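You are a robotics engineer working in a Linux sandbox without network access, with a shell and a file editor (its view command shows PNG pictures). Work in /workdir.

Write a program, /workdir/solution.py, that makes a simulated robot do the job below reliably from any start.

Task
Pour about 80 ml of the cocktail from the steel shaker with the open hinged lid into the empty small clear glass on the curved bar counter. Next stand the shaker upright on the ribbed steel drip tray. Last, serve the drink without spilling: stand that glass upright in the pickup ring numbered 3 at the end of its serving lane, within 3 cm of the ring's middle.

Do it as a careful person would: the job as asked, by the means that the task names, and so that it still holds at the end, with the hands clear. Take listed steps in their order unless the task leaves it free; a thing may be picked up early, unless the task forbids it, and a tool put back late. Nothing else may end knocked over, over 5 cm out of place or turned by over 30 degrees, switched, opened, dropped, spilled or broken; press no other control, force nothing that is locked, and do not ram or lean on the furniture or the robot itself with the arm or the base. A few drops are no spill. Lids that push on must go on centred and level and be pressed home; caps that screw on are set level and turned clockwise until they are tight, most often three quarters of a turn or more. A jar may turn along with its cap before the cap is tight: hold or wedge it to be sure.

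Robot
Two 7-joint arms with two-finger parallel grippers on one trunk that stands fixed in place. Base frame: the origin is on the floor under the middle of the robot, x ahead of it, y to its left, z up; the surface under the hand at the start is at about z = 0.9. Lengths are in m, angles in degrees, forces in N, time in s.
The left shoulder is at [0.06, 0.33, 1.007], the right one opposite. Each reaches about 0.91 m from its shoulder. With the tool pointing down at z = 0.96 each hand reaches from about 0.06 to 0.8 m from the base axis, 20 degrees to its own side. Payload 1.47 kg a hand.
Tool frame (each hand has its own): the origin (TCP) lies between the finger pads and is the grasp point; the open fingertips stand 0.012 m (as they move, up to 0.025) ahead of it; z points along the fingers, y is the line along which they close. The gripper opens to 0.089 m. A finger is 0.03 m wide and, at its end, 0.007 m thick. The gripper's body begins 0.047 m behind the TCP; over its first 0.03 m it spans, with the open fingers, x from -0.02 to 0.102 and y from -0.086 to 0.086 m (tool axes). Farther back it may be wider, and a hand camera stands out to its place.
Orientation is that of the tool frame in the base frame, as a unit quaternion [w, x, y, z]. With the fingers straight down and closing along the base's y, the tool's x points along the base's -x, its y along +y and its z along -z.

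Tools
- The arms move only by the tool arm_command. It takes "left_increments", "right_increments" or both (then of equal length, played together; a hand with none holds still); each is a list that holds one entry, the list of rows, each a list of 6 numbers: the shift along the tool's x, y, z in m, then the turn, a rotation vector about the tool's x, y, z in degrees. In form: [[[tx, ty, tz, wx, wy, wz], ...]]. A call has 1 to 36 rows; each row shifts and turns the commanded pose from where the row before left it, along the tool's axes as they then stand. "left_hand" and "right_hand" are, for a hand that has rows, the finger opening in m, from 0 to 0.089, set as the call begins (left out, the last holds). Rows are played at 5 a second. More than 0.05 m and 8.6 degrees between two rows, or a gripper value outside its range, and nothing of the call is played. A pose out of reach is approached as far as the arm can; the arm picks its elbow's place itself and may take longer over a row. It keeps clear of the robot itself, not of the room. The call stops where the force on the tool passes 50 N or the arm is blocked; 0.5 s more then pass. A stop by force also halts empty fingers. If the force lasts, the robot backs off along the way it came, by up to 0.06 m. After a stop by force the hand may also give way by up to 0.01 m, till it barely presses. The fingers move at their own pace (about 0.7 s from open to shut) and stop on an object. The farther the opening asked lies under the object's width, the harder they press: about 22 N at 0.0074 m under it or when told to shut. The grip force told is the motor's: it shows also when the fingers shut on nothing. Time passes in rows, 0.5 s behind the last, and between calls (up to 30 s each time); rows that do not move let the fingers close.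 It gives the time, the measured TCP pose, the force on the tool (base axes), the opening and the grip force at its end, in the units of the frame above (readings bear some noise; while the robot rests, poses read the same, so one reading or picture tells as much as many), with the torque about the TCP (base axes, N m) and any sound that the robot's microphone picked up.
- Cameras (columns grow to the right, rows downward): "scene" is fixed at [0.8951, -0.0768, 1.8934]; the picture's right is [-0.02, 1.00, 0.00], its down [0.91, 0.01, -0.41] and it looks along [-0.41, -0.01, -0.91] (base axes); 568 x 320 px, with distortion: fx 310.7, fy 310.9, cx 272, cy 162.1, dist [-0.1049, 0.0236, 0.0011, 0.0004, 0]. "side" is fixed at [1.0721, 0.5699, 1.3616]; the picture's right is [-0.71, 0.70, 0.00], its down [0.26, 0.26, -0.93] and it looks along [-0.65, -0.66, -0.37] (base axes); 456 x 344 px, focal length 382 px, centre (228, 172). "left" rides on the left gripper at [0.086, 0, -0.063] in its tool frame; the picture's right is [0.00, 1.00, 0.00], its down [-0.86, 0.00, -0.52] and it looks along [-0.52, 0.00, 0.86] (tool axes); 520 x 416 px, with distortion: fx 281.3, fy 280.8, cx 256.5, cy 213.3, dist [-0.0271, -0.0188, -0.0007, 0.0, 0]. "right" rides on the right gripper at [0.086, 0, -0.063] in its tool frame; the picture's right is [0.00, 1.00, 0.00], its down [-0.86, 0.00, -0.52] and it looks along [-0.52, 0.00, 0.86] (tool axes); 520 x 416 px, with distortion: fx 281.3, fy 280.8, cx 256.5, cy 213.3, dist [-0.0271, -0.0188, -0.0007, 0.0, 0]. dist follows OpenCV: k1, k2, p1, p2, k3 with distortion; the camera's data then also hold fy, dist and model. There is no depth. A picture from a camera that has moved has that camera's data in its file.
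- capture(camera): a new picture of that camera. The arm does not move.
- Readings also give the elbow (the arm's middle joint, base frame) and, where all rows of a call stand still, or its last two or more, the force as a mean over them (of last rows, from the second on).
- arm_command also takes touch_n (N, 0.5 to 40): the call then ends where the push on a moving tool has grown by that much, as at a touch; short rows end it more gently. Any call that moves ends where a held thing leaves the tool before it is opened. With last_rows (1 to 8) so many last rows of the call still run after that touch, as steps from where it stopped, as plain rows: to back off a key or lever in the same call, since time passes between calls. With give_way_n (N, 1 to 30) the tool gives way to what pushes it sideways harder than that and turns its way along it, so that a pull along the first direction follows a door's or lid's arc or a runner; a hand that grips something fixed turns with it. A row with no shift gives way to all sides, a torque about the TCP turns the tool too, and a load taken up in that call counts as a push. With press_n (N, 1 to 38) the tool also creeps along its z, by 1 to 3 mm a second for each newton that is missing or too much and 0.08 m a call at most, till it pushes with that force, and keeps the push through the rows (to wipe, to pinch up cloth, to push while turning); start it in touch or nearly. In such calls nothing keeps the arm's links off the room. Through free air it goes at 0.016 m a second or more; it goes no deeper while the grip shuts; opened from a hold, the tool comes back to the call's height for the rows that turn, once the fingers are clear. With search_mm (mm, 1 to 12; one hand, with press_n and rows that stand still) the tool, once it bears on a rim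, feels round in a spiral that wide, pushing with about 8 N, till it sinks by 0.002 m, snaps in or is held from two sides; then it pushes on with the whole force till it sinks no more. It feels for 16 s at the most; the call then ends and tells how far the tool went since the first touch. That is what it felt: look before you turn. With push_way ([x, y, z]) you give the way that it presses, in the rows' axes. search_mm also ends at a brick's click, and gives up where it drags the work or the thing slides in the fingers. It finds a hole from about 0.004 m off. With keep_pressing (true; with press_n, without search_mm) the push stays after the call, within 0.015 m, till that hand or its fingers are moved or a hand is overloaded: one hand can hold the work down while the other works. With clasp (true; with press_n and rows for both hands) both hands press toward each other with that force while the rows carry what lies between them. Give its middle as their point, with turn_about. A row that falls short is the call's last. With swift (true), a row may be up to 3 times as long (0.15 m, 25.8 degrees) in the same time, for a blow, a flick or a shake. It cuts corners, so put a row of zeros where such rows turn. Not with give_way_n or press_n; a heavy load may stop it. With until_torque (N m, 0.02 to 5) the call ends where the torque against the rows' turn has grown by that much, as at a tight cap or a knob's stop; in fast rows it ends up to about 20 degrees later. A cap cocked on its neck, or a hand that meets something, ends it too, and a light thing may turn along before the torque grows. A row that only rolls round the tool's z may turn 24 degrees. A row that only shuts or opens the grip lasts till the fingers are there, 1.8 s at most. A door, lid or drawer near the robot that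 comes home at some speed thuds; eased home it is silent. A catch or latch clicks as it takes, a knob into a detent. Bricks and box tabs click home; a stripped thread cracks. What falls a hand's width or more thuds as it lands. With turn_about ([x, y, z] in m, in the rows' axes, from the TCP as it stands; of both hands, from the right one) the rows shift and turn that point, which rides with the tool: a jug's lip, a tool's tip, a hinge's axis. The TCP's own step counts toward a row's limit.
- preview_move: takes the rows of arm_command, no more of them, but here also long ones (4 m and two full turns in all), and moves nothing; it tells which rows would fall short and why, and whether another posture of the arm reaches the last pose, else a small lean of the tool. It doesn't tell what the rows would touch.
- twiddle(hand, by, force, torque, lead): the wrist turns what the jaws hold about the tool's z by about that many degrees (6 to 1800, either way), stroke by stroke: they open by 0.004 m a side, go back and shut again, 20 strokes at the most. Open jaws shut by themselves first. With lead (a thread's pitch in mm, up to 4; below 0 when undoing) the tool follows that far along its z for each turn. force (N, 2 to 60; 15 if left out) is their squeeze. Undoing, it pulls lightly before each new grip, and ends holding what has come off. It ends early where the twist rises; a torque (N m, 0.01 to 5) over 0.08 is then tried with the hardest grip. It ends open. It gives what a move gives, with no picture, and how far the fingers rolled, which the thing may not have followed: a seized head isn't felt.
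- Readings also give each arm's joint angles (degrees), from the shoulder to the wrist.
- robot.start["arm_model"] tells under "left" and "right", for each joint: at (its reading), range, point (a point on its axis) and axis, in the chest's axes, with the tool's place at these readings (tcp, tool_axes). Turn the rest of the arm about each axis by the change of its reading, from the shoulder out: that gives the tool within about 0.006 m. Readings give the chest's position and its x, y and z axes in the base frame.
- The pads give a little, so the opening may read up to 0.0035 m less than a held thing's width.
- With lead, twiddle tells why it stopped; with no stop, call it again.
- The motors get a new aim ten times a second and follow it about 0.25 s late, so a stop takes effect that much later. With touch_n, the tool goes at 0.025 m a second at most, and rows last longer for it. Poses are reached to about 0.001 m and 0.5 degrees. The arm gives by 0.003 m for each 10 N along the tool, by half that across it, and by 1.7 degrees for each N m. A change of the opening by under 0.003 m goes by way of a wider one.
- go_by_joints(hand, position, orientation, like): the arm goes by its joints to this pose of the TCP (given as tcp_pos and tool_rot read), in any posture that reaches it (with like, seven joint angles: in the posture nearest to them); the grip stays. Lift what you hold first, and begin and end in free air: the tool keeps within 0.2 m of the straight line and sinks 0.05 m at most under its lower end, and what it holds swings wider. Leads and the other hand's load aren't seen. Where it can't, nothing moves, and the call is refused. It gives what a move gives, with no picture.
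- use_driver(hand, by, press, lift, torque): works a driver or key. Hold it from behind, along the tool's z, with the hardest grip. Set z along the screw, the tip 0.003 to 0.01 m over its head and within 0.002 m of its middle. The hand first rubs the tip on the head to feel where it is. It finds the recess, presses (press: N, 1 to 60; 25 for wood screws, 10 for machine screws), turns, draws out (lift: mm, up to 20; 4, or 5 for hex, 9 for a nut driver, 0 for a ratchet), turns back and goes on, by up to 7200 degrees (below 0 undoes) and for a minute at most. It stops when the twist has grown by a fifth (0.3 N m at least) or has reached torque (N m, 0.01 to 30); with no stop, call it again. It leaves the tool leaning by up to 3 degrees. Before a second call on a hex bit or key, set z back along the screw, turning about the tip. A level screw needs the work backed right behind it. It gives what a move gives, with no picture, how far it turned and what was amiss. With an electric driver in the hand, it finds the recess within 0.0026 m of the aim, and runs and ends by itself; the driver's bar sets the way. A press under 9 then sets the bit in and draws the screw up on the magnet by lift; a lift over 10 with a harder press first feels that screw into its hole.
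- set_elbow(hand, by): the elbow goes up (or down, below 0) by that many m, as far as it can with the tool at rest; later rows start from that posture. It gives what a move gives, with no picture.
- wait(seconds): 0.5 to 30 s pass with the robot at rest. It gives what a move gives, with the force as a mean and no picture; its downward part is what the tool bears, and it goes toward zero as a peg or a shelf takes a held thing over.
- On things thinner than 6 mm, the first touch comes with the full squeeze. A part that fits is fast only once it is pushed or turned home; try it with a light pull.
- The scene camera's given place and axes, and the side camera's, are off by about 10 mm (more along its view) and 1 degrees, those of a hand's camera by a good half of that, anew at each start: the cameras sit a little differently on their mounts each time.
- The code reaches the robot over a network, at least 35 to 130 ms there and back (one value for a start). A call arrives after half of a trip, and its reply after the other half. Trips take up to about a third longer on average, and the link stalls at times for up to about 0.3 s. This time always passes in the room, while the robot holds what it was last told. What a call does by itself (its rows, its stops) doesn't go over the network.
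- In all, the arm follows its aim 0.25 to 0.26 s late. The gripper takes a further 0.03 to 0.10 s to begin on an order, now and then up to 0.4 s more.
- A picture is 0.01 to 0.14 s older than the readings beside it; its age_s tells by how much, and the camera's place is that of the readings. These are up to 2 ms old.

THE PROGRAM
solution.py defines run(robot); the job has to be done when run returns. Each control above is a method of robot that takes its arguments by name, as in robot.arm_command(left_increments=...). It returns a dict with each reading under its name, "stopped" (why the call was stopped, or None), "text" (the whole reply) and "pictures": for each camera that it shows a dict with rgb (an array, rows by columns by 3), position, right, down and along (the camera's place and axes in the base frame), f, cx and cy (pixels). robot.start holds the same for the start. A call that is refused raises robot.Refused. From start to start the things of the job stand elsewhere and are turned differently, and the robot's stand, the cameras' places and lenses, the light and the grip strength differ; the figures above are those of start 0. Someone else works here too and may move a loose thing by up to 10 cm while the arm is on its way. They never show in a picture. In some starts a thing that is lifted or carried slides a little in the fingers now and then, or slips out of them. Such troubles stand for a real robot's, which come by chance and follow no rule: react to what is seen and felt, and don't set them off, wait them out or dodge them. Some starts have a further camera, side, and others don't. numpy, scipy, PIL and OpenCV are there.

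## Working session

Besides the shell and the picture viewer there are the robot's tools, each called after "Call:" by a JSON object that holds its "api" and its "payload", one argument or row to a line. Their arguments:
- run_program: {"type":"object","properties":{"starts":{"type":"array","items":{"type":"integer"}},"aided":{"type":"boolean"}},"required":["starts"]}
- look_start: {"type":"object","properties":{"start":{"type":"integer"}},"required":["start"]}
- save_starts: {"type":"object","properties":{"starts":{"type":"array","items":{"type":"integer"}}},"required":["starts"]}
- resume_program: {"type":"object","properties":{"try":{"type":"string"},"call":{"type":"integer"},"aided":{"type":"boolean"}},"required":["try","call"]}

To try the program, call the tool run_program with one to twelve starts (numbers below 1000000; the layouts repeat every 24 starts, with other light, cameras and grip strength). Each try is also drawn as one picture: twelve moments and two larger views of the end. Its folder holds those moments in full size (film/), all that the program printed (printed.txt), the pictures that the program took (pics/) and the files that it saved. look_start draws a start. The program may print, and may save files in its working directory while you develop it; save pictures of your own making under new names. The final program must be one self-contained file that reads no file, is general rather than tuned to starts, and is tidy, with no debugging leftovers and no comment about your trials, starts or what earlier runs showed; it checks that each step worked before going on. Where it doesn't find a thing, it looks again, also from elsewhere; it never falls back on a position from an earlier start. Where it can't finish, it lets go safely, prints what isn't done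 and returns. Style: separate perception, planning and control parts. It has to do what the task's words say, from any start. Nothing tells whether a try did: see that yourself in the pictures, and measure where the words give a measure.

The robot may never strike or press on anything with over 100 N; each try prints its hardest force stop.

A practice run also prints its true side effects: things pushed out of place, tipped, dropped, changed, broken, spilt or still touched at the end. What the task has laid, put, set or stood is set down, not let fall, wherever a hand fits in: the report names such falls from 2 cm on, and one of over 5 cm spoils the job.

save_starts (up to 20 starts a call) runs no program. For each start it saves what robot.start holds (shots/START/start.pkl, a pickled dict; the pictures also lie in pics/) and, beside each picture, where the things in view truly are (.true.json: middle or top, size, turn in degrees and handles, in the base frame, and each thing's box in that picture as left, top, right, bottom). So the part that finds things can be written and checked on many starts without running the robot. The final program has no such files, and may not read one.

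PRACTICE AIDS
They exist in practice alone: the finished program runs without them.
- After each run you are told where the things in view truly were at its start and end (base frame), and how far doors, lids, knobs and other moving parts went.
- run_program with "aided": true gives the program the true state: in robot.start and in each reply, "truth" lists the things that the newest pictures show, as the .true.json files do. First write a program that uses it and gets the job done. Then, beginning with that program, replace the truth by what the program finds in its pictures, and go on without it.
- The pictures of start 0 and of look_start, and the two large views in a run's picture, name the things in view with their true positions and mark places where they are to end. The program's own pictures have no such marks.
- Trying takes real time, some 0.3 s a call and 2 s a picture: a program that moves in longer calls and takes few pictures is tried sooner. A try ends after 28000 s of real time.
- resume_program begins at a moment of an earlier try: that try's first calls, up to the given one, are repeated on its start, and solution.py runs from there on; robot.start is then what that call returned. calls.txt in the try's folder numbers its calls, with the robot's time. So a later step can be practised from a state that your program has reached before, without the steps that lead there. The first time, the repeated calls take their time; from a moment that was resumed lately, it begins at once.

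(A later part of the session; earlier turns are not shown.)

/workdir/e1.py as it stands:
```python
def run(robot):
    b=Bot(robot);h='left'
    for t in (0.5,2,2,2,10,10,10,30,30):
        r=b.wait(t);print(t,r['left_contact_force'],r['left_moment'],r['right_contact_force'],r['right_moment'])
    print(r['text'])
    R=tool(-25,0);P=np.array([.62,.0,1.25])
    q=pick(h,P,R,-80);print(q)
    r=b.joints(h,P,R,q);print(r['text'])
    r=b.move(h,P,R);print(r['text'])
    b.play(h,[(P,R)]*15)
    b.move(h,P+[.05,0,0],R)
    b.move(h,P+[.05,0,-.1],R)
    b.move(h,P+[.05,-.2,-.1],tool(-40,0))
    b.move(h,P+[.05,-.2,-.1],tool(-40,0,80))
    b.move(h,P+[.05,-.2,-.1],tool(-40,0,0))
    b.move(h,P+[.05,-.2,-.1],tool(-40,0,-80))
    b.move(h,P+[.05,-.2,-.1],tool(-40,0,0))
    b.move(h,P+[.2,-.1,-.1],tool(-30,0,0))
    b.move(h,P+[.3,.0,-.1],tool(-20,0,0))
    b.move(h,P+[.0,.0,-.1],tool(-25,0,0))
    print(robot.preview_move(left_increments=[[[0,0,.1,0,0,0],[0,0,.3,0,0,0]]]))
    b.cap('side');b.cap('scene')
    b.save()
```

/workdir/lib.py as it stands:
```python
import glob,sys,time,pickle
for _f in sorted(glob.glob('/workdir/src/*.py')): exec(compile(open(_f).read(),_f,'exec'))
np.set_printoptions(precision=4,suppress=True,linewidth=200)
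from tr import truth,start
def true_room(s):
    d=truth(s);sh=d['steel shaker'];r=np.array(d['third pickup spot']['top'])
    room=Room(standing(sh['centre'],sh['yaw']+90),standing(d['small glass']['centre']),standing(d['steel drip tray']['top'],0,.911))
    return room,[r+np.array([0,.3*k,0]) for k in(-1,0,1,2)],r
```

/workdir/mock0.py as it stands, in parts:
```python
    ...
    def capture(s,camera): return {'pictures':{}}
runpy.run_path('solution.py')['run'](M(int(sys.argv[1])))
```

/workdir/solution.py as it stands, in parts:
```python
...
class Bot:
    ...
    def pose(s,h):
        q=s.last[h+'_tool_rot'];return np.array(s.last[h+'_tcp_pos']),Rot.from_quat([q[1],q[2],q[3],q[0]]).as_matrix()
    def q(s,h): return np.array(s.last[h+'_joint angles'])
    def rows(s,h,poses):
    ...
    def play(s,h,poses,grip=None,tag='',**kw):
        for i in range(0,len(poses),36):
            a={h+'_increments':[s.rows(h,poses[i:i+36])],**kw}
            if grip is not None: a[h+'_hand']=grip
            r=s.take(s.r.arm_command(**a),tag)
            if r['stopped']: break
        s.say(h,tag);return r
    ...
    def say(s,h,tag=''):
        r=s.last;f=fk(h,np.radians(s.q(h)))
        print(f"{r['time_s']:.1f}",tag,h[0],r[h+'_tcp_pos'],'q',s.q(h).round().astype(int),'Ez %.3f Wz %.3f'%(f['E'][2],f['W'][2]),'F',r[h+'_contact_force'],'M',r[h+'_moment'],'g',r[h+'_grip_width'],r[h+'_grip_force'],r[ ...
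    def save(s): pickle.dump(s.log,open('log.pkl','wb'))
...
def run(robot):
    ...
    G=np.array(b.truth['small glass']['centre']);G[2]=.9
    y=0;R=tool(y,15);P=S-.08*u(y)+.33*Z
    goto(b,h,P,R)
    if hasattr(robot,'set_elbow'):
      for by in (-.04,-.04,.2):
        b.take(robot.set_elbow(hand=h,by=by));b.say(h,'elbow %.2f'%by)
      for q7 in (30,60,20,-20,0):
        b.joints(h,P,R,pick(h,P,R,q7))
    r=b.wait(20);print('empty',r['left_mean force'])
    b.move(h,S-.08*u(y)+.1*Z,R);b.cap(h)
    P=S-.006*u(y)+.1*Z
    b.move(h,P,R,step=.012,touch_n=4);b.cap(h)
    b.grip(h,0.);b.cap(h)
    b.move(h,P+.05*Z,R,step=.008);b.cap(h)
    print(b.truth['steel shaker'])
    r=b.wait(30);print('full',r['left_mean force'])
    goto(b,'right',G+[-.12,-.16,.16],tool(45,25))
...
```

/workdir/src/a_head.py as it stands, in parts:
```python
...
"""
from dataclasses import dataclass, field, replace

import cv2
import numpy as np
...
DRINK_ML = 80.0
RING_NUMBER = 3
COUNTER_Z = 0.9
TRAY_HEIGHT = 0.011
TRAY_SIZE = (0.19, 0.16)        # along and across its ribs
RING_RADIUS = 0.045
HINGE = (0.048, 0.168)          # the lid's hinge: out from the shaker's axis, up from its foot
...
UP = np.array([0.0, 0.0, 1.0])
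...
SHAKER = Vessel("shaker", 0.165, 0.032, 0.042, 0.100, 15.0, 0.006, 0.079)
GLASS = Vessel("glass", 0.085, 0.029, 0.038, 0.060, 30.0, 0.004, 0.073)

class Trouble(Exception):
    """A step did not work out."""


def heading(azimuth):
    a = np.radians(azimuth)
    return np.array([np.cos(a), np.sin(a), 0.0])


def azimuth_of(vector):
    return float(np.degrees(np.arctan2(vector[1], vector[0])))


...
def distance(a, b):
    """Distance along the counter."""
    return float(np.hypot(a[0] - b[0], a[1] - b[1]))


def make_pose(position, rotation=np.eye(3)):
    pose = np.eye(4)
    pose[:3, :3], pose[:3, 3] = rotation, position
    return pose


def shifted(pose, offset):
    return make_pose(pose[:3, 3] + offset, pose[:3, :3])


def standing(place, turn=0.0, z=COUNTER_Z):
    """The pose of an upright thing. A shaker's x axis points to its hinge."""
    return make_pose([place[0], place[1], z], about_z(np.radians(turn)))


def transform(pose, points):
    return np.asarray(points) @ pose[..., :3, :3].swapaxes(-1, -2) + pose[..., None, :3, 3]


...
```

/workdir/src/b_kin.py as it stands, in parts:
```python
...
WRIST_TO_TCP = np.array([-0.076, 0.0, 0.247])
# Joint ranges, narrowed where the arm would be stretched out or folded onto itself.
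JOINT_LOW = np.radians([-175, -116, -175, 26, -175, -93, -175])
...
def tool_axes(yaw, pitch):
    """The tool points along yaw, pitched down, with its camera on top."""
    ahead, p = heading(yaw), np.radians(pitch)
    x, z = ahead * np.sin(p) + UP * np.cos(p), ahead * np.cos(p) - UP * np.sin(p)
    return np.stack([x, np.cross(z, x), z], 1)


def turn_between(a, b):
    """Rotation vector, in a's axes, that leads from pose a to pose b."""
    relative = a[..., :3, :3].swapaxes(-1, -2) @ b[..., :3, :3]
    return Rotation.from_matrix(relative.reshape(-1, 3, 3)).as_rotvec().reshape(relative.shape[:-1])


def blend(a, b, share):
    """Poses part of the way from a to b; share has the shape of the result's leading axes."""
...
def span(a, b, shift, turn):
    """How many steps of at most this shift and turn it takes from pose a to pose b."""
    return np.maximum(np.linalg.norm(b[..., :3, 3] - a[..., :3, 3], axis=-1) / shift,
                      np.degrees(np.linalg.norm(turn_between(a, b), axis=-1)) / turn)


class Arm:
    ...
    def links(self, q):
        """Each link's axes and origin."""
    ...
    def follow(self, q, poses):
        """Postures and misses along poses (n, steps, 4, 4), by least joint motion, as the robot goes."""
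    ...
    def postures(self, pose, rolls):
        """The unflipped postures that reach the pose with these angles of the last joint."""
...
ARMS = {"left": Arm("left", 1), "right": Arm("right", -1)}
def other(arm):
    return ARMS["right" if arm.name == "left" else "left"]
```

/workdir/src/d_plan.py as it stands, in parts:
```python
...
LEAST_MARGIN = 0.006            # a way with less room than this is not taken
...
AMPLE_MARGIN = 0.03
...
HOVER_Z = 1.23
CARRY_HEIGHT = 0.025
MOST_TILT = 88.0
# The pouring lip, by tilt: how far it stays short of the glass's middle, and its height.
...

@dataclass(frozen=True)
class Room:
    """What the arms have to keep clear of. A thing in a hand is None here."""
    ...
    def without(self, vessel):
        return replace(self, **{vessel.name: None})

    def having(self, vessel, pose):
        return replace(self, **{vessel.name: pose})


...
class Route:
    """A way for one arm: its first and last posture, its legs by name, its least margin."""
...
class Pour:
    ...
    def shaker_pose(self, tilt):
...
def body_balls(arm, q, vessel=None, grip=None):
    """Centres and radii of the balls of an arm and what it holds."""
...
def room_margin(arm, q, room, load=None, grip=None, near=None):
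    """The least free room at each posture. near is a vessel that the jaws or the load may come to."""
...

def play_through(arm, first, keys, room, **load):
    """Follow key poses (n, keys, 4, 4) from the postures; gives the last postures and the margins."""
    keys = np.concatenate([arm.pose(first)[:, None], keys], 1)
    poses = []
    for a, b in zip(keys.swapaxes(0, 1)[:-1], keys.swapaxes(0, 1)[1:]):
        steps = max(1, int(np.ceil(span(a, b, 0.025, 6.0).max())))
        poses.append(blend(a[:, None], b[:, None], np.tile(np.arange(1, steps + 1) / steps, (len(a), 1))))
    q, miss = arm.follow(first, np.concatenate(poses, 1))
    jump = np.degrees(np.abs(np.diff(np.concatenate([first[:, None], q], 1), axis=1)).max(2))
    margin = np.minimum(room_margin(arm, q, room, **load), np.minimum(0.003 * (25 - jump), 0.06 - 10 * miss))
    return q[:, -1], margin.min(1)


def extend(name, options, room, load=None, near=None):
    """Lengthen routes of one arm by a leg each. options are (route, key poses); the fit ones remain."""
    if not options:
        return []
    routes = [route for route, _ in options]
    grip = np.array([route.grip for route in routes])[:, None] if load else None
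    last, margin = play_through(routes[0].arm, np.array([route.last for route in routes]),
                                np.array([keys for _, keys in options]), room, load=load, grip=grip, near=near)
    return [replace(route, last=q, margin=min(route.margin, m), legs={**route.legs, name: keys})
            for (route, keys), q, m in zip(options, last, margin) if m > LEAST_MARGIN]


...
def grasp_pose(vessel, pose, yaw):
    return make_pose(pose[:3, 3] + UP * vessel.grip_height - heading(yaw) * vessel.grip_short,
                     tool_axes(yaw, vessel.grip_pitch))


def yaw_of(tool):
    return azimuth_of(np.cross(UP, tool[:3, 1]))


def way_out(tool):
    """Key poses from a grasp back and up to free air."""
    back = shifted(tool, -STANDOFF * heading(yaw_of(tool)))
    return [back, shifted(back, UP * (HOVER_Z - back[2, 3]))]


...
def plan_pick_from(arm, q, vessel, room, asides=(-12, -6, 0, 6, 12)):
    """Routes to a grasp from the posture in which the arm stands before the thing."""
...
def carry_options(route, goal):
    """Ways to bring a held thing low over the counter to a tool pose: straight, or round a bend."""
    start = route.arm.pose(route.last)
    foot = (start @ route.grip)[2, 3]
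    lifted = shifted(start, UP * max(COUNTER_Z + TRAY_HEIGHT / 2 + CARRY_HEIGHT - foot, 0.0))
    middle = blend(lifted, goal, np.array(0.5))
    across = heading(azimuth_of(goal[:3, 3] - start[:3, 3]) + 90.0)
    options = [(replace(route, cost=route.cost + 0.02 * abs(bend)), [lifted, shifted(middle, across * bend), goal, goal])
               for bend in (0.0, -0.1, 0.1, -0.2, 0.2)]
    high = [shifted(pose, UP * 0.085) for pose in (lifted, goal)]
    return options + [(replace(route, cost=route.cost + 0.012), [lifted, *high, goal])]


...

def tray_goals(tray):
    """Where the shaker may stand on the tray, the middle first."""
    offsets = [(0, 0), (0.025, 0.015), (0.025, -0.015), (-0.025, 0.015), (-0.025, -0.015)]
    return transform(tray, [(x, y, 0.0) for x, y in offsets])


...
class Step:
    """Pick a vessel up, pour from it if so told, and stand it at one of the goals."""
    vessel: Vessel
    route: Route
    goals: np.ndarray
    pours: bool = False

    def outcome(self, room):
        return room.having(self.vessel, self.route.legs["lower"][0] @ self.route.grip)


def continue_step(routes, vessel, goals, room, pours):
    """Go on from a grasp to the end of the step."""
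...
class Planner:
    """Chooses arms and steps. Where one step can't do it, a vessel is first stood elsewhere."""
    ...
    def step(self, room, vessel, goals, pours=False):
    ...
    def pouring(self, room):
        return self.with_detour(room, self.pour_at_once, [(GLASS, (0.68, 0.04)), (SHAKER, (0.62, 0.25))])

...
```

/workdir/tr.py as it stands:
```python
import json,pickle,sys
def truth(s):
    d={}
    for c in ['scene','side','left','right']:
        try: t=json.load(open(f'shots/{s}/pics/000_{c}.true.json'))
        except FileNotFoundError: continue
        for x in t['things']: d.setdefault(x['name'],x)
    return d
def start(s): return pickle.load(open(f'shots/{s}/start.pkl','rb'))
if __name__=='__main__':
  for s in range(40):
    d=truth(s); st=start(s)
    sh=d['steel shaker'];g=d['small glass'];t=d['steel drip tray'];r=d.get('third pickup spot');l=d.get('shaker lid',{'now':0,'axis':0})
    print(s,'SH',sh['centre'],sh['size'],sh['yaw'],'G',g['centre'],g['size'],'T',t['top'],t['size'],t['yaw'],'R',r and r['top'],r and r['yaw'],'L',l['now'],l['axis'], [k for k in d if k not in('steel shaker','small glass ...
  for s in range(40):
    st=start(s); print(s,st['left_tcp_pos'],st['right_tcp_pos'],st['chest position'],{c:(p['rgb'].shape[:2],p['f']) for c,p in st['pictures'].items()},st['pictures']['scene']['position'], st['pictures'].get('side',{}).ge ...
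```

View /workdir/v/a.png

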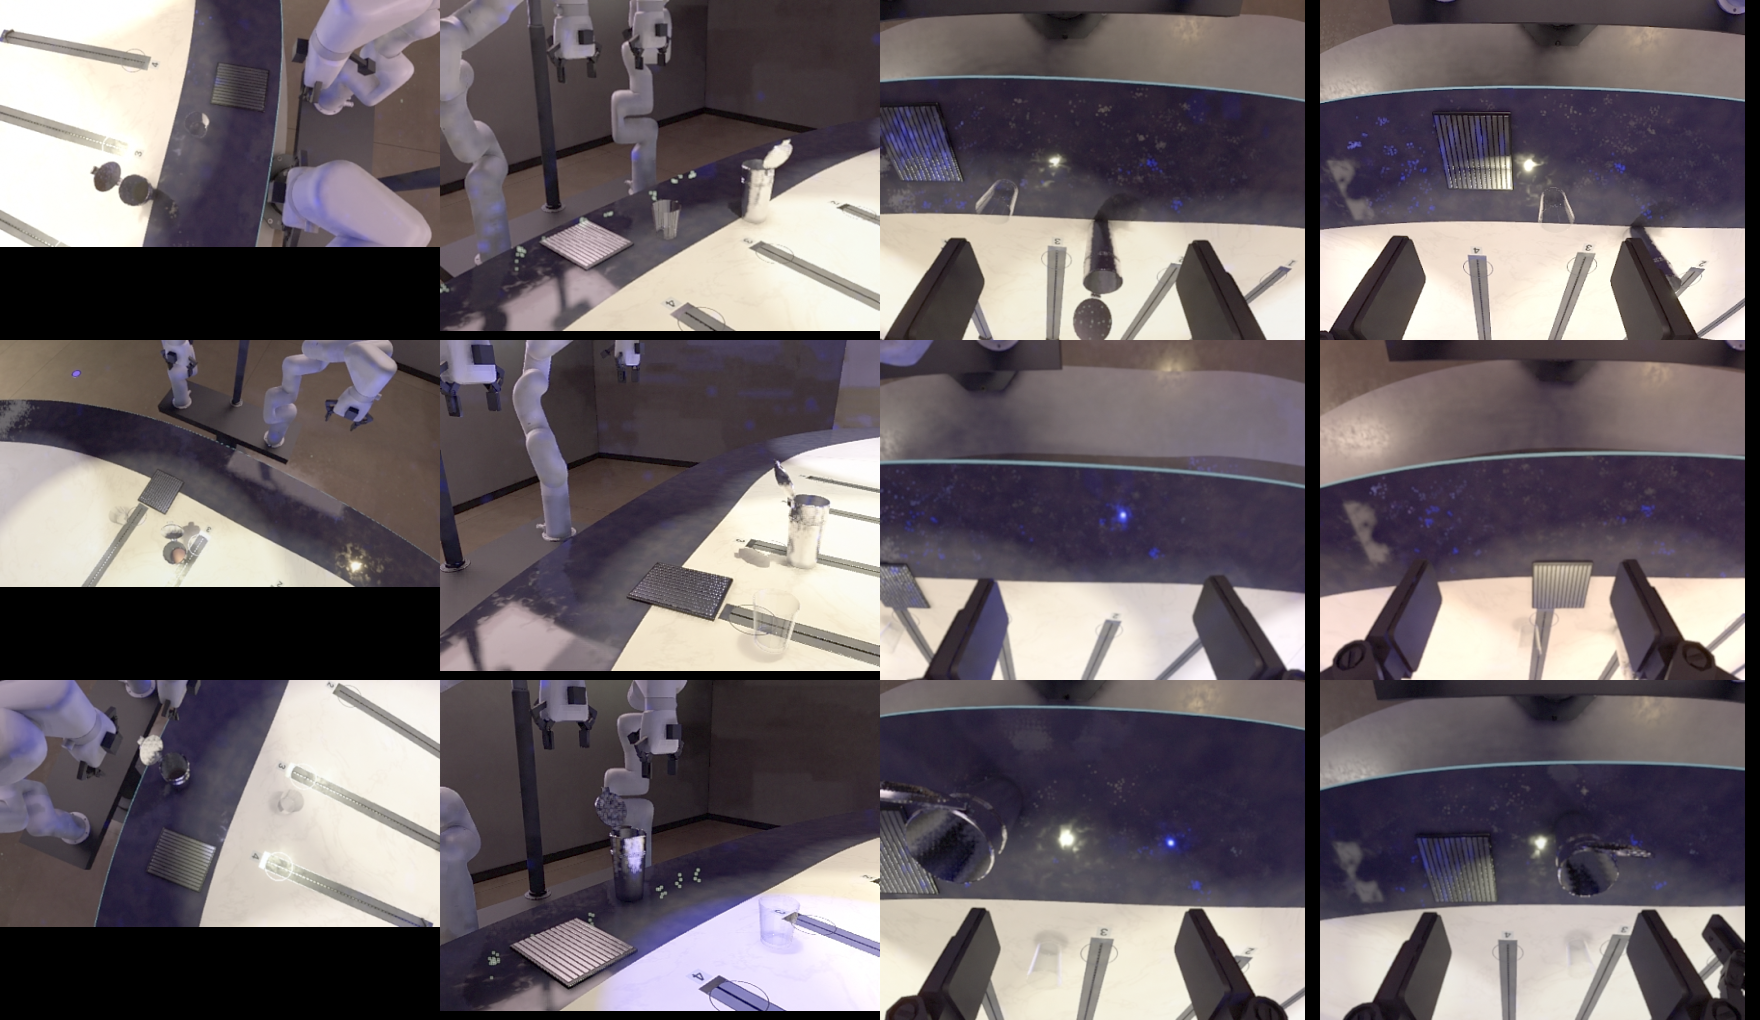

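```bash
cd /workdir && python - <<'PYEOF'
s=open('src/d_plan.py').read()
a=s.index('def play_through(');b=s.index('def extend(')
s=s[:a]+'''def postures_along(arm, first, keys):
    """The postures and misses of an arm that follows key poses (n, keys, 4, 4) from the postures."""
    keys = np.concatenate([arm.pose(first)[:, None], keys], 1)
    poses = []
    for a, b in zip(keys.swapaxes(0, 1)[:-1], keys.swapaxes(0, 1)[1:]):
        steps = max(1, int(np.ceil(span(a, b, 0.025, 6.0).max())))
        poses.append(blend(a[:, None], b[:, None], np.tile(np.arange(1, steps + 1) / steps, (len(a), 1))))
    return arm.follow(first, np.concatenate(poses, 1))


def play_through(arm, first, keys, room, **load):
    """The last postures and the least margins along key poses; wild swings and misses count as tight."""
    q, miss = postures_along(arm, first, keys)
    jump = np.degrees(np.abs(np.diff(np.concatenate([first[:, None], q], 1), axis=1)).max(2))
    margin = np.minimum(room_margin(arm, q, room, **load), np.minimum(0.003 * (25 - jump), 0.06 - 10 * miss))
    return q[:, -1], margin.min(1)


'''+s[b:]
a=s.index('def tray_goals(')
s=s[:a]+'''def ball_list(arm, q, vessel=None, grip=None):
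    """Balls (x, y, z, radius) of an arm and its load, over all the given postures."""
    centres, radii = body_balls(arm, q, vessel, grip)
    return np.concatenate([centres, np.broadcast_to(radii[:, None], centres.shape[:-1] + (1,))], -1).reshape(-1, 4)


def plan_transit(arm, q, goal, room):
    """Tool poses that lead an empty hand to a posture, along its joints; None if there is no way."""
    share, ways, costs = np.linspace(0, 1, 41)[1:, None], [], []
    for lift, fold, swing, wrist in product((0, -14, -30), (0, 25, -20), (0, 25, -25), (0, 30)):
        bow = np.radians([swing, lift, 0, fold, 0, wrist, 0])
        ways.append(arm.pose(q + (goal - q) * share + bow * np.sin(np.pi * share)))
        costs.append(0.006 * np.abs(bow).sum())
    last, margin = play_through(arm, np.tile(q, (len(ways), 1)), np.array(ways), room)
    merit = np.minimum(margin, 0.045) - np.array(costs) - 0.006 * np.abs(last - goal).max(1)
    choice = int(np.argmax(merit))
    return ways[choice] if margin[choice] > min(LEAST_MARGIN, room_margin(arm, q, room) - 0.003) else None


def easy_posture(arm, tool):
    options = arm.postures(tool, (-30, 0, 30))
    return options[np.argmin(np.abs(options[:, [0, 2, 4, 6]]).sum(1))] if len(options) else None


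def parked(arm):
    return easy_posture(arm, make_pose([0.42, 0.62 * arm.side, 1.3], tool_axes(25.0 * arm.side, 35.0)))


def view_pose(target, yaw, down, reach):
    """The tool pose at which the hand's camera looks at the target from that far."""
    axes = tool_axes(yaw, down + 6.0 - CAMERA_TILT)
    eye = target - reach * (heading(yaw) * np.cos(np.radians(down)) - UP * np.sin(np.radians(down)))
    return make_pose(eye - axes @ CAMERA_PLACE, axes)


def hidden_share(eye, points, balls):
    """The share of the points that the balls hide from the eye."""
    rays, offsets = points - eye, balls[:, :3] - eye
    along = np.clip(rays @ offsets.T / (rays ** 2).sum(1)[:, None], 0.0, 1.0)
    gaps = np.linalg.norm(along[..., None] * rays[:, None] - offsets, axis=-1) - balls[:, 3]
    return float((gaps.min(1) < 0).mean())


def plan_looks(arm, q, points, room, screens):
    """Postures, best first, from which a hand sees the points past the screening balls."""
    target, options = points.mean(0), []
    outward = azimuth_of(target - arm.shoulder)
    for aside, down, reach in product(range(-90, 91, 22), (35, 48, 61), (0.26, 0.34, 0.44, 0.56)):
        tool = view_pose(target, outward + aside, down, reach)
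        if tool[2, 3] > 1.06:
            hidden = hidden_share(transform(tool, [CAMERA_PLACE])[0], points, screens)
            for posture in arm.postures(tool, (-50, -15, 15, 50)):
                effort = np.abs(posture - q).max() + 0.5 * np.abs(posture[[2, 4]]).sum()
                options.append((hidden + reach + 0.004 * abs(down - 48) + 0.05 * effort, posture))
    options.sort(key=lambda option: option[0])
    return (posture for _, posture in options if room_margin(arm, posture, room) > AMPLE_MARGIN)


'''+s[a:]
open('src/d_plan.py','w').write(s)
s=open('src/a_head.py').read()
s=s.replace("from dataclasses import dataclass, field, replace\n","from dataclasses import dataclass, field, replace\nfrom itertools import islice, product\n")
s=s.replace('''class Trouble(Exception):
    """A step did not work out."""
''','''class Setback(Exception):
    """A step did not work out, and may be tried anew."""


class Trouble(Exception):
    """The job can't be finished."""
''')
s=s.replace('''RING_RADIUS = 0.045''','''RING_RADIUS = 0.045''')
s=s.replace('''@dataclass(frozen=True)
class Vessel:''','''@dataclass(frozen=True)
class Vessel:''')
open('src/a_head.py','w').write(s)
s=open('src/b_kin.py').read()
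s=s.replace("# Joint ranges,","CAMERA_PLACE = np.array([0.086, 0.0, -0.063])\nCAMERA_TILT = 31.0              # a hand's camera looks this much lower than the tool points\nOPEN_WIDTH = 0.089\n# Joint ranges,")
open('src/b_kin.py','w').write(s)
PYEOF
cat > src/e_ctl.py <<'PYEOF'
# ======================================================================================
# Control
# ======================================================================================

# Paces: the most shift and turn in a row.
BRISK = (0.045, 8.0)
STEADY = (0.025, 5.0)
GENTLE = (0.012, 2.5)
MOST_ROWS = 36
STILL_ROW = [0.0] * 6


def paced(poses, pace):
    """Cut a path into calls. Each is a stack of poses, one a row, that starts and ends softly."""
    length = np.r_[0.0, np.cumsum(span(poses[:-1], poses[1:], *pace))]
    calls = max(1, int(np.ceil(length[-1] / (MOST_ROWS - 5))))
    part = length[-1] / calls
    rows = np.arange(1, int(np.ceil(part)) + 5)
    progress = np.cumsum(np.minimum(4, np.minimum(rows, rows[::-1])))
    for call in range(calls):
        at = part * (call + progress / progress[-1])
        k = np.clip(np.searchsorted(length, at) - 1, 0, len(poses) - 2)
        yield blend(poses[k], poses[k + 1], (at - length[k]) / np.maximum(length[k + 1] - length[k], 1e-9))


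def increments(start, poses):
    before = np.concatenate([start[None], poses[:-1]])
    shifts = np.einsum("nji,nj->ni", before[:, :3, :3], poses[:, :3, 3] - before[:, :3, 3])
    return np.hstack([shifts, np.degrees(turn_between(before, poses))]).tolist()


class Link:
    """Calls to the robot, and its latest readings."""

    def __init__(self, robot):
        self.robot, self.readings = robot, robot.start

    def call(self, name, **arguments):
        try:
            reply = getattr(self.robot, name)(**arguments)
        except self.robot.Refused as refusal:
            raise Setback(f"{name} was refused: {refusal}") from refusal
        if "left_tcp_pos" in reply:
            self.readings = reply
        return reply


class Hand:
    """Moves one arm, and knows what it holds."""

    def __init__(self, link, arm):
        self.link, self.arm, self.name = link, arm, arm.name
        self.load = self.grip = None

    def reading(self, key):
        return self.link.readings[f"{self.name}_{key}"]

    @property
    def posture(self):
        return np.radians(self.reading("joint angles"))

    @property
    def pose(self):
        rotation = Rotation.from_quat(np.roll(self.reading("tool_rot"), -1))
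        return make_pose(self.reading("tcp_pos"), rotation.as_matrix())

    @property
    def balls(self):
        return ball_list(self.arm, self.posture, self.load, self.grip)

    @property
    def holds(self):
        return self.load is not None and abs(self.reading("grip_width") - self.load.grip_width) < 0.012

    def play(self, rows, **options):
        return self.link.call("arm_command", **{f"{self.name}_increments": [rows]}, **options)["stopped"]

    def move(self, keys, pace, start=None):
        """Go through key poses. With start, go by their steps from that pose, not from the measured one."""
        aim = self.pose if start is None else start
        for poses in paced(np.array([aim, *keys]), pace):
            stopped = self.play(increments(aim, poses))
            aim = poses[-1]
            if self.load is not None and not self.holds:
                raise Setback(f"the {self.load.name} slipped from the {self.name} hand")
            if stopped or span(self.pose, aim, 0.012, 4.0) > 1:
                raise Setback(f"the {self.name} hand did not arrive: {stopped or 'it fell short'}")

    def set_fingers(self, width):
        self.play([STILL_ROW] * 5, **{f"{self.name}_hand": width})

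    def grasp(self, vessel, grip):
        self.set_fingers(0.0)
        self.load, self.grip = vessel, grip
        if not self.holds:
            raise Setback(f"the {self.name} hand did not get the {vessel.name}")

    def let_go(self):
        self.load = self.grip = None
        self.set_fingers(OPEN_WIDTH)

    def lower_to_touch(self, gap):
        """Lower the load over a gap and a little more, slowly at the end; tells whether it touched."""
        steps = np.r_[np.full(int(np.clip((gap - 0.005) / 0.004, 0, 20)), 0.004), np.full(14, 0.0015)]
        start = self.pose
        poses = np.array([shifted(start, -UP * depth) for depth in np.cumsum(steps)])
        return bool(self.play(increments(start, poses), touch_n=2.5))

    def weigh(self, seconds):
        return -self.link.call("wait", seconds=float(seconds))[f"{self.name}_mean force"][2]

    def swivel_to(self, goal):
        """Bring the elbow round to a posture for the pose at which the hand stands."""
        for _ in range(5):
            q, pose = self.posture, self.pose
            options = self.arm.postures(pose, np.arange(-170, 171, 2))
            options = options[np.abs(options - q).max(1) < np.radians(35)]
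            if np.abs(goal - q).max() < np.radians(14) or not len(options):
                return
            like = options[np.argmin(np.linalg.norm(options - goal, axis=1))]
            if np.abs(like - q).max() < np.radians(10):
                return
            self.link.call("go_by_joints", hand=self.name, position=self.reading("tcp_pos"),
                           orientation=self.reading("tool_rot"), like=np.degrees(like).tolist())


PYEOF
cat > src/f_job.py <<'PYEOF'
# ======================================================================================
# The job
# ======================================================================================

MOVED = 0.02                    # a thing this far from where it was seen has been moved
MOST_ATTEMPTS = 7
# Where the hands look over the counter: the target's x and y (mirrored for the right hand), and the yaw.
SURVEY = [(0.72, 0.26, 5.0), (0.72, 0.02, -22.0)]
SURVEY_AGAIN = [(0.55, 0.15, -15.0), (0.88, 0.12, -10.0), (0.8, 0.42, 15.0), (0.5, 0.36, 10.0)]


class Job:
    def __init__(self, robot):
        self.link = Link(robot)
        self.hands = {name: Hand(self.link, arm) for name, arm in ARMS.items()}
        self.sight = Sight()
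        self.room = Room()
        self.planner = None
        self.poured = 0.0

    # ---- the steps in their order ----

    def do(self):
        self.survey()
        self.achieve(self.planner.pouring, self.drink_is_poured)
        self.achieve(self.planner.stowing, self.shaker_is_on_tray)
        self.achieve(self.planner.serving, self.glass_is_in_ring)

    def achieve(self, plan, done):
        for _ in range(MOST_ATTEMPTS):
            if done():
                return
            steps = plan(self.room)
            if not steps:
                raise Trouble("neither arm has a way to do the next step")
            try:
                self.perform(steps[0])
            except Setback as setback:
                print(f"Setback: {setback}.")
                self.recover(self.hands[steps[0].route.arm.name], steps[0].vessel)
        if not done():
            raise Trouble("a step failed time after time")

    def drink_is_poured(self):
        return self.poured > DRINK_ML - 12.0

    def shaker_is_on_tray(self):
        if self.room.shaker is None or self.room.tray is None:
            return False
        foot = transform(np.linalg.inv(self.room.tray), [self.room.shaker[:3, 3]])[0]
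        return bool(np.all(np.abs(foot[:2]) < np.array(TRAY_SIZE) / 2 - SHAKER.foot_radius - 0.005))

    def glass_is_in_ring(self):
        return (self.planner is not None and self.room.glass is not None
                and distance(self.room.glass[:3, 3], self.planner.ring) < 0.02)

    def undone(self):
        checks = {"pouring the drink": self.drink_is_poured, "standing the shaker on the tray": self.shaker_is_on_tray,
                  f"serving the glass in ring {RING_NUMBER}": self.glass_is_in_ring}
        return [step for step, done in checks.items() if not done()]

    # ---- moving an empty hand ----

    def partner(self, hand):
        return self.hands[other(hand.arm).name]

    def room_of(self, hand):
        room = replace(self.room, other_arm=self.partner(hand).balls)
        for holder in self.hands.values():
            room = room.without(holder.load) if holder.load else room
        return room

    def try_transit(self, hand, goal):
        if span(hand.pose, hand.arm.pose(goal), 0.015, 4.0) < 1:
            return True
        way = plan_transit(hand.arm, hand.posture, goal, self.room_of(hand))
        if way is not None:
            hand.move(way, BRISK)
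        return way is not None

    def transit(self, hand, goal):
        by_way_of = easy_posture(hand.arm, make_pose([0.42, 0.33 * hand.arm.side, 1.36], tool_axes(0.0, 35.0)))
        if not (self.try_transit(hand, goal) or self.try_transit(hand, by_way_of) and self.try_transit(hand, goal)):
            raise Setback(f"the {hand.name} arm has no free way")
        hand.swivel_to(goal)

    def park(self, hand):
        self.transit(hand, parked(hand.arm))

    def watch(self, hand, points, route, legs):
        """Set the hand to look at the points, out of the way of the other arm's coming legs."""
        worker = self.partner(hand)
        keys = np.array([[key for leg in legs for key in route.legs[leg]]])
        way = postures_along(worker.arm, worker.posture[None], keys)[0][0]
        swept = ball_list(worker.arm, np.vstack([worker.posture, way[::2], way[-1]]), worker.load, worker.grip)
        arrival = postures_along(worker.arm, worker.posture[None], np.array([route.legs[legs[0]]]))[0][0, -1]
        screens = ball_list(worker.arm, np.array([worker.posture, arrival]), worker.load, worker.grip)
        room = replace(self.room_of(hand), other_arm=swept)
        for goal in islice(plan_looks(hand.arm, hand.posture, points, room, screens), 4):
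            if self.try_transit(hand, goal) and room_margin(hand.arm, hand.posture, room) > LEAST_MARGIN:
                return
        self.park(hand)

    # ---- looking ----

    def view(self, camera):
        picture = self.link.call("capture", camera=camera)["pictures"][camera]
        return self.view_of(camera, picture)

    def view_of(self, camera, picture):
        screens = [hand.balls for hand in self.hands.values() if hand.name != camera]
        return self.sight.view(camera, picture, np.vstack(screens))

    def look_over(self, places):
        """Pictures of the counter from both hands."""
        views = []
        for hand in self.hands.values():
            for x, y, yaw in places:
                side = hand.arm.side
                goal = easy_posture(hand.arm, view_pose(np.array([x, y * side, COUNTER_Z]), yaw * side, 54.0, 0.56))
                if goal is not None and self.try_transit(hand, goal):
                    views.append(self.view(hand.name))
            self.park(hand)
        return views

    def survey(self):
        views = [self.view_of(*item) for item in self.link.readings["pictures"].items()]
        self.park(self.hands["right"])
        for places in (SURVEY, SURVEY_AGAIN):
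            views += self.look_over(places)
            found = self.sight.survey(views)
            missing = [name for name, thing in found.items() if thing is None]
            if not missing:
                self.room = Room(found["shaker"], found["glass"], found["tray"])
                self.planner = Planner(found["rings"], found["ring"])
                return
        raise Trouble("not found: " + ", ".join(missing))

    def sight_of(self, vessel, hand, reach=0.13):
        """Look for a vessel near where it stood, note where it is, and tell by how much that differs."""
        known = getattr(self.room, vessel.name)
        pose = self.sight.vessel(vessel, [self.view(hand.name)], self.room, reach)
        if pose is None:
            raise Setback(f"the {vessel.name} is not in sight of the {hand.name} hand")
        self.room = self.room.having(vessel, pose)
        return distance(pose[:3, 3], known[:3, 3])

    def sight_of_tray(self, hand):
        known = self.room.tray
        pose = self.sight.tray([self.view(hand.name)], self.room)
        if pose is None:
            raise Setback(f"the tray is not in sight of the {hand.name} hand")
        self.room = replace(self.room, tray=pose)
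        return distance(pose[:3, 3], known[:3, 3])

    # ---- one step: pick up, pour if so told, put down ----

    def perform(self, step):
        hand, vessel = self.hands[step.route.arm.name], step.vessel
        self.park(self.partner(hand))
        self.transit(hand, step.route.first)
        self.approach(hand, step)
        self.pick_up(hand, vessel)
        if step.pours:
            self.pour(hand, step)
        self.carry(hand, step)
        self.put_down(hand)
        self.sight_of(vessel, hand)

    def goals_of(self, step):
        return tray_goals(self.room.tray) if step.to_tray else step.goals

    def approach(self, hand, step):
        """Come down before the vessel and bring the open fingers round it, looking on the way."""
        vessel = step.vessel
        if self.sight_of(vessel, hand) > MOVED:
            raise Setback(f"the {vessel.name} has been moved")
        room = self.room_of(hand)
        routes = continue_step(plan_pick_from(hand.arm, hand.posture, vessel, room), vessel, self.goals_of(step),
                               room, step.pours)
        if not routes:
            raise Setback(f"the {hand.name} arm has no way on from here")
        above, before, grasp = routes[0].legs["in"]
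        hand.move([above, before], STEADY)
        for back, leeway in ((0.045, MOVED), (0.0, 0.01)):
            if self.sight_of(vessel, hand) > leeway:
                raise Setback(f"the {vessel.name} has been moved")
            tool = grasp_pose(vessel, getattr(self.room, vessel.name), yaw_of(grasp))
            ahead = heading(yaw_of(grasp))
            in_line = shifted(tool, ahead * ((hand.pose[:3, 3] - tool[:3, 3]) @ ahead))
            hand.move([in_line, shifted(tool, -back * ahead)], GENTLE)

    def pick_up(self, hand, vessel):
        pose = getattr(self.room, vessel.name)
        hand.grasp(vessel, np.linalg.inv(hand.pose) @ pose)
        hand.move([shifted(hand.pose, UP * (LIFTED_Z - pose[2, 3]))], GENTLE)
        self.check_grip(hand)

    def check_grip(self, hand):
        """See how the vessel sits in the fingers."""
        pose = self.sight.held(hand.load, self.view(hand.name), hand.pose, hand.grip)
        if pose is not None:
            hand.grip = pose

    def holding_route(self, hand):
        return [Route(hand.arm, hand.posture, hand.posture, hand.grip)]

    def pour(self, hand, step):
        watcher = self.partner(hand)
        for _ in range(4):
            room = replace(self.room_of(hand), other_arm=None)
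            routes = continue_step(self.holding_route(hand), SHAKER, self.goals_of(step), room, pours=True)
            if not routes or distance(room.glass[:3, 3], self.planner.ring) < 0.05:
                raise Setback("the glass stands where this arm can't pour")
            route = routes[0]
            self.watch(watcher, vessel_points(GLASS, room.glass), route, ("bring", "tip"))
            if self.sight_of(GLASS, watcher) > MOVED:
                continue
            hand.move(route.legs["bring"], STEADY)
            if self.sight_of(GLASS, watcher) > MOVED:
                continue
            self.check_grip(hand)
            self.tip(hand, replace(route.pour, glass=self.room.glass))
            return
        raise Setback("the glass does not stay in its place")

    def tip(self, hand, pour):
        """Tip the shaker step by step until it has lost the drink's weight, and right it again."""
        def tool_at(tilt):
            return pour.shaker_pose(tilt) @ np.linalg.inv(hand.grip)

        def through(a, b):
            return [tool_at(tilt) for tilt in np.linspace(a, b, int(abs(b - a) / 3) + 2)]

        gauge = PourGauge(DRINK_ML - self.poured)
        tilt = gauge.tilt
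        hand.move(through(0.0, tilt), GENTLE)
        self.view(self.partner(hand).name)
        self.view(hand.name)
        before = self.poured
        for aim, settle, seconds in gauge.steps():
            if aim != tilt:
                hand.move(through(tilt, aim), (0.002, 0.6), start=tool_at(tilt))
                tilt = aim
            if settle:
                hand.weigh(settle)
            gauge.note(hand.weigh(seconds), seconds)
            self.poured = before + gauge.poured
        hand.move(through(tilt, 60.0), GENTLE, start=tool_at(tilt))
        hand.move(through(60.0, 0.0), STEADY)
        self.view(self.partner(hand).name)
        self.check_grip(hand)

    def carry(self, hand, step):
        watcher = self.partner(hand)
        for _ in range(4):
            room = replace(self.room_of(hand), other_arm=None)
            routes = continue_step(self.holding_route(hand), hand.load, self.goals_of(step), room, pours=False)
            if not routes:
                raise Setback(f"the {hand.name} arm has no way to put the {hand.load.name} down")
            if step.to_tray:
                self.watch(watcher, tray_points(room.tray), routes[0], ("carry", "lower", "leave"))
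                if self.sight_of_tray(watcher) > MOVED:
                    continue
            hand.move(routes[0].legs["carry"], STEADY)
            if not step.to_tray or self.sight_of_tray(watcher) < MOVED:
                return
        raise Setback("the tray does not stay in its place")

    def surface_under(self, place):
        foot = transform(np.linalg.inv(self.room.tray), [place])[0]
        return COUNTER_Z + TRAY_HEIGHT * bool(np.all(np.abs(foot[:2]) < np.array(TRAY_SIZE) / 2))

    def put_down(self, hand):
        """Lower the load until it stands, let go, and draw back."""
        vessel = hand.load
        self.check_grip(hand)
        foot = (hand.pose @ hand.grip)[:3, 3]
        if not any(hand.lower_to_touch((hand.pose @ hand.grip)[2, 3] - self.surface_under(foot)) for _ in range(3)):
            raise Setback(f"the {vessel.name} met no surface")
        self.note_standing(hand)
        hand.let_go()
        self.draw_back(hand)

    def note_standing(self, hand):
        pose = hand.pose @ hand.grip
        self.room = self.room.having(hand.load, standing(pose[:3, 3], azimuth_of(pose[:3, 0]),
                                                         self.surface_under(pose[:3, 3])))

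    def draw_back(self, hand):
        back, above = way_out(hand.pose)
        hand.move([back], GENTLE)
        hand.move([above], STEADY)

    def recover(self, hand, vessel):
        raise Trouble("no recovery yet")


def run(robot):
    job = Job(robot)
    try:
        job.do()
    except (Trouble, Setback) as trouble:
        print(f"Stopped: {trouble}.")
    for hand in job.hands.values():
        job.park(hand)
    undone = job.undone()
    print("Not done: " + "; ".join(undone) + "." if undone else f"Done: {job.poured:.0f} ml served.")
PYEOF
python - <<'PYEOF'
s=open('/workdir/src/d_plan.py').read()
s=s.replace("CARRY_HEIGHT = 0.025\n","CARRY_HEIGHT = 0.022\nLIFTED_Z = COUNTER_Z + TRAY_HEIGHT / 2 + CARRY_HEIGHT\n")
s=s.replace("max(COUNTER_Z + TRAY_HEIGHT / 2 + CARRY_HEIGHT - foot, 0.0)","max(LIFTED_Z - foot, 0.0)")
s=s.replace("""    pours: bool = False

    def outcome""","""    pours: bool = False

    @property
    def to_tray(self):
        return self.goals[0][2] > COUNTER_Z + TRAY_HEIGHT / 2

    def outcome""")
s=s.replace('''def tray_goals(''','''def vessel_points(vessel, pose):
    ring = np.array([heading(a) for a in range(0, 360, 60)])
    return transform(pose, np.vstack([ring * vessel.foot_radius, ring * vessel.rim_radius + UP * vessel.height]))


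def tray_points(tray):
    return transform(tray, [(x * TRAY_SIZE[0], y * TRAY_SIZE[1], 0) for x, y in product((-0.45, 0, 0.45), repeat=2)])


def tray_goals(''')
open('/workdir/src/d_plan.py','w').write(s)
PYEOF
cat > dev_aided.py <<'PYEOF'
class Sight:
    def view(s,camera,picture,screens): return picture
    def T(s,n):
        return TRUTH[n]
    def true(s,v):
        if v is SHAKER:
            t=s.T('steel shaker');return standing(t['centre'],t['yaw']+90,t['foot_top_z'][0])
        t=s.T('small glass');return standing(t['centre'],0,t['foot_top_z'][0])
    def survey(s,views):
        r=np.array(s.T('third pickup spot')['top'])
        return dict(shaker=s.true(SHAKER),glass=s.true(GLASS),tray=s.tray(0,0),ring=r,rings=[r+np.array([0,.3*k,0]) for k in(-1,0,1,2)])
    def vessel(s,v,views,room,reach): return s.true(v)
    def tray(s,views,room):
        t=s.T('steel drip tray');return standing(t.get('top',t.get('centre')),t['yaw']+90,.911)
    def held(s,v,view,tool,grip): return None
PYEOF
cat > dev_gauge.py <<'PYEOF'
class PourGauge:
    def __init__(s,ml): s.tilt=66.;s.ml=ml;s.W=[];s.poured=0.
    def note(s,w,t):
        s.W.append((s.tilt,w,t));s.poured=(s.W[0][1]-w)/.00981;print('tilt %.1f w %.2f t %d poured %.0f'%(s.tilt,w,t,s.poured))
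    def steps(s):
        yield s.tilt,0,20
        s.tilt=70
        while s.poured<28 and s.tilt<86:
            s.tilt+=1.5;yield s.tilt,1,4
        yield s.tilt,0,15
        s.tilt+=max(0,(s.ml-s.poured)/14);yield s.tilt,6,15
PYEOF
cat > dev_rec.py <<'PYEOF'
import pickle,time,traceback
np.set_printoptions(precision=3,suppress=True,linewidth=200)
TRUTH={}
class Rec:
    def __init__(s,robot):
        s._r=robot;s.start=robot.start;s.Refused=robot.Refused;s.log=[];s.last=robot.start;s.seen={};s.note('start',{},robot.start)
    def note(s,name,a,r):
        t=r.get('truth',[]);t=t['things'] if isinstance(t,dict) else t
        for x in t:
            if x['name']=='steel drip tray' and 'centre' in x and any(y['name']==x['name'] and 'top' in y for y in t): continue
            TRUTH[x['name']]=x
        if 'left_tcp_pos' in r: s.last=r
        f=traceback.extract_stack(limit=8)
        tag='>'.join(x.name for x in f if x.name not in('note','call','f','play','<genexpr>','run','do','achieve','_run','perform','view'))
        s.log.append(dict(name=name,args=a,reply={k:v for k,v in r.items() if k not in('text','arm_model')},tag=tag,state={k:v for k,v in s.last.items() if k not in('pictures','text','truth','arm_model')},truth=dict(TRUTH),job=JOBSTATE()))
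        if r.get('stopped') and 'touch' not in str(r['stopped']): print('STOP',len(s.log)-1,tag,r['stopped'])
    def __getattr__(s,name):
        def f(**a):
            r=getattr(s._r,name)(**a);s.note(name,a,r);return r
        return f
_JOB=[]
def JOBSTATE():
    if not _JOB: return None
    j=_JOB[0];return dict(shaker=j.room.shaker,glass=j.room.glass,tray=j.room.tray,ring=j.planner and j.planner.ring,loads={n:(h.load and h.load.name,h.grip) for n,h in j.hands.items()})
_init=Job.__init__
def _i(s,r): _init(s,r);_JOB[:]=[s]
Job.__init__=_i
_perform=Job.perform
def _p(s,step):
    print('t=%.0f call %d step'%(s.link.readings['time_s'],len(s.link.robot.log)),step.vessel.name,step.route.arm.name,'pours' if step.pours else '',step.goals[0],'m %.3f'%step.route.margin);return _perform(s,step)
Job.perform=_p
_run=run
def run(robot):
    TRUTH.clear();_JOB.clear();r=Rec(robot);t=time.time();c=time.process_time()
    try: _run(r)
    except Exception: traceback.print_exc(file=__import__('sys').stdout)
    print('sim %.0f s, real %.0f s, cpu %.0f s, %d calls'%(r.last['time_s'],time.time()-t,time.process_time()-c,len(r.log)))
    pickle.dump(r.log,open('log.pkl','wb'))
PYEOF
cat > build.py <<'PYEOF'
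import glob,sys
parts=sorted(glob.glob('/workdir/src/*.py'))+['/workdir/dev_%s.py'%a for a in sys.argv[1:]]
open('/workdir/solution.py','w').write(''.join(open(p).read() for p in parts).rstrip()+'\n')
PYEOF
cat > mock.py <<'PYEOF'
"""kinematic stand-in robot for dry runs: python mock.py starts..."""
import sys,copy,time,os
import numpy as np
from tr import truth,start
G={};exec(compile(open('solution.py').read(),'solution.py','exec'),G);globals().update({k:v for k,v in G.items() if not k.startswith('__')})
os.chdir('/workdir')
class Mock:
    class Refused(Exception): pass
    def __init__(s,n,moves=()):
        st=start(n);d=truth(n);s.d=d;s.t=0;s.pics=st['pictures'];s.moves=list(moves);s.n=0
        s.q={h:np.radians(st[h+'_joint angles']) for h in ARMS};s.aim={h:ARMS[h].pose(s.q[h]) for h in ARMS};s.w={h:.089 for h in ARMS};s.held={h:None for h in ARMS}
        sh=d['steel shaker'];s.P={'shaker':standing(sh['centre'],sh['yaw']+90),'glass':standing(d['small glass']['centre']),'tray':standing(d['steel drip tray']['top'],0,.911)}
        s.vol=138.;s.worst=(1,);s.start=s.reply();s.start['pictures']=s.pics
    def reply(s,stopped=None,mean=0):
        r=dict(time_s=s.t,stopped=stopped,text='');s.n+=1
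        for m in s.moves:
            if m[0]==s.n and not any(x and x[0].name==m[1] for x in s.held.values()): s.P[m[1]]=shifted(s.P[m[1]],np.array([*m[2],0]));print('  (moved',m,')')
        for h,a in ARMS.items():
            P=a.pose(s.q[h]);w=0
            if s.held[h]: w=(2.19+s.vol*.00981) if s.held[h][0] is SHAKER else 1.33
            r.update({h+'_tcp_pos':P[:3,3].round(4).tolist(),h+'_tool_rot':np.roll(Rotation.from_matrix(P[:3,:3]).as_quat(),1).round(3).tolist(),h+'_joint angles':np.degrees(s.q[h]).round(1).tolist(),h+'_grip_width':s.w[h],h+'_contact_force':[0,0,-w+np.random.randn()*.5]})
            if mean: r[h+'_mean force']=[0,0,-w+np.random.randn()*.5/np.sqrt(10*mean)]
        T=lambda n,v,o:dict(name=n,centre=transform(s.P[v.name],[[0,0,v.height/2]])[0],yaw=azimuth_of(s.P[v.name][:3,0])-90,foot_top_z=[s.P[v.name][2,3],0])
        r['truth']=[T('steel shaker',SHAKER,0),T('small glass',GLASS,0),dict(name='steel drip tray',top=s.P['tray'][:3,3],yaw=-90),s.d['third pickup spot']]
        return r
    def surf(s,p): return .911 if np.all(np.abs(p[:2]-s.P['tray'][:2,3])<[.095,.08]) else .9
    def arm_command(s,touch_n=None,**k):
        h='left' if 'left_increments' in k else 'right';a=ARMS[h];rows=np.array(k[h+'_increments'][0]);assert len(rows)<=36
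        assert np.linalg.norm(rows[:,:3],axis=1).max()<=.05 and np.linalg.norm(rows[:,3:],axis=1).max()<=8.6,rows
        if h+'_hand' in k:
            s.w[h]=k[h+'_hand'];s.held[h]=None
            if s.w[h]<.05:
                for v in(SHAKER,GLASS):
                    if distance(s.aim[h][:3,3],s.P[v.name][:3,3])<.02: s.held[h]=(v,np.linalg.inv(s.aim[h])@s.P[v.name]);s.w[h]=v.grip_width
        for r in rows:
            s.aim[h]=s.aim[h]@make_pose(r[:3],Rotation.from_rotvec(np.radians(r[3:])).as_matrix());s.t+=.2
            q,m=a.follow(s.q[h][None],np.array([[s.aim[h]]*2]));s.q[h]=q[0,-1]
            o=other(a);room=Room(s.P['shaker'],s.P['glass'],s.P['tray'],ball_list(o,s.q[o.name],*(s.held[o.name] or (None,None))))
            for x in s.held.values():
                if x: room=room.without(x[0])
            near=None
            if s.held[h]:
                v,g=s.held[h];s.P[v.name]=s.aim[h]@g;near=GLASS if v is SHAKER else None
                if v is SHAKER: s.vol=min(s.vol,np.interp(np.degrees(np.arccos(min(1,s.P['shaker'][2,2]))),[70,76,78,80,82,90],[200,118,89,63,40,0]))
            else:
                for v in(SHAKER,GLASS):
                    if distance(s.aim[h][:3,3],s.P[v.name][:3,3])<.1: near=v
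            m=room_margin(a,s.q[h],room,*(s.held[h] or (None,None)),near=near)
            if m<s.worst[0]: s.worst=(round(float(m),4),s.n,h)
            if touch_n and s.held[h] and s.P[v.name][2,3]<s.surf(s.P[v.name][:3,3]): s.t+=.5;return s.reply('touch')
        s.t+=.5;return s.reply()
    def wait(s,seconds): s.t+=seconds;return s.reply(mean=seconds)
    def capture(s,camera): return dict(pictures={camera:s.pics[camera]},truth=s.reply()['truth'])
    def go_by_joints(s,hand,position,orientation,like):
        print('  swivel',hand,np.degrees(s.q[hand]).round(),np.round(like));s.q[hand]=np.radians(like);s.aim[hand]=ARMS[hand].pose(s.q[hand]);s.t+=2;return s.reply()
if __name__=='__main__':
    for n in map(int,sys.argv[1:]):
        print('== start',n);m=Mock(n);os.chdir('/tmp');run(m);os.chdir('/workdir');print('worst margin',m.worst,'poured %.0f'%(138-m.vol))
PYEOF
python build.py aided gauge rec && OMP_NUM_THREADS=1 python mock.py 16 0 | grep -v '^tilt'
```

```text
== start 16
  swivel right [-16. -36. -19. 119.  -2.  41. -11.] [ -0. -40. -28. 118. -18.  42.   0.]
t=25 call 9 step shaker left pours [ 0.46  -0.105  0.911] m 0.020
  swivel left [-41. -47.  41. 144.  10.   2.  20.] [-48. -52.  49. 141.  43.   6.  -6.]
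  swivel left [-48. -52.  49. 141.  43.   6.  -6.] [-54. -56.  53. 139.  59.  11. -18.]
Setback: the left arm has no way on from here.
Stopped: no recovery yet.
  swivel left [-59. -33.   9. 117.  34.  47. -36.] [-26. -34. -13. 119.   8.  41. -18.]
  swivel left [-26. -34. -13. 119.   8.  41. -18.] [ -0. -40. -28. 118. -18.  42.   0.]
Not done: pouring the drink; standing the shaker on the tray; serving the glass in ring 3.
sim 41 s, real 8 s, cpu 8 s, 16 calls
worst margin (-0.0118, 13, 'left') poured 0
== start 0
  swivel left [-17. -35. -18. 119.  -0.  41. -12.] [ -0. -40. -28. 118. -18.  42.   0.]
t=25 call 9 step glass right  [0.68 0.06 0.9 ] m 0.028
t=54 call 26 step shaker right pours [ 0.51  -0.231  0.911] m 0.020
Setback: the right arm has no way on from here.
Stopped: no recovery yet.
Not done: pouring the drink; standing the shaker on the tray; serving the glass in ring 3.
sim 63 s, real 27 s, cpu 27 s, 29 calls
worst margin (0.033, 13, 'right') poured 0
```

```bash
cd /workdir && cat > p3.py <<'PYEOF'
from lib import *
room,rings,ring=true_room(16)
P=Planner(rings,ring);st=P.pouring(room)[0];arm=st.route.arm;q=st.route.first
print(np.degrees(q),arm.pose(q))
R=plan_pick_from(arm,q,SHAKER,room);print([r.margin for r in R])
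print(len(continue_step(R,SHAKER,st.goals,room,True)))
o=other(arm);room=replace(room,other_arm=ball_list(o,parked(o)))
print(np.degrees(parked(o)),o.links(parked(o))['fore'][1],o.links(parked(o))['wrist'][1])
R=plan_pick_from(arm,q,SHAKER,room);print([r.margin for r in R])
print(len(continue_step(R,SHAKER,st.goals,room,True)))
PYEOF
OMP_NUM_THREADS=1 python p3.py
```

```text
[ 28.8485 -15.9871   2.5385 121.9125  96.7368 -47.8965 -81.8911] [[ 0.2451  0.3209  0.9148  0.5365]
 [ 0.0831 -0.9471  0.31    0.3094]
 [ 0.9659  0.     -0.2588  1.23  ]
 [ 0.      0.      0.      1.    ]]
[np.float64(0.015739409519595838), np.float64(0.023086137441168844), np.float64(0.02447260936949316), np.float64(0.024472547039967273), np.float64(0.024472561738101885)]
4
[  0.0082 -39.7602 -28.4409 118.3431 -17.891   42.4703   0.    ] [-0.0919 -0.355   1.2618] [ 0.1971 -0.5161  1.3794]
[np.float64(0.015739409519595838), np.float64(0.023086137441168844), np.float64(0.02447260936949316), np.float64(0.024472547039967273), np.float64(0.024472561738101885)]
4
```

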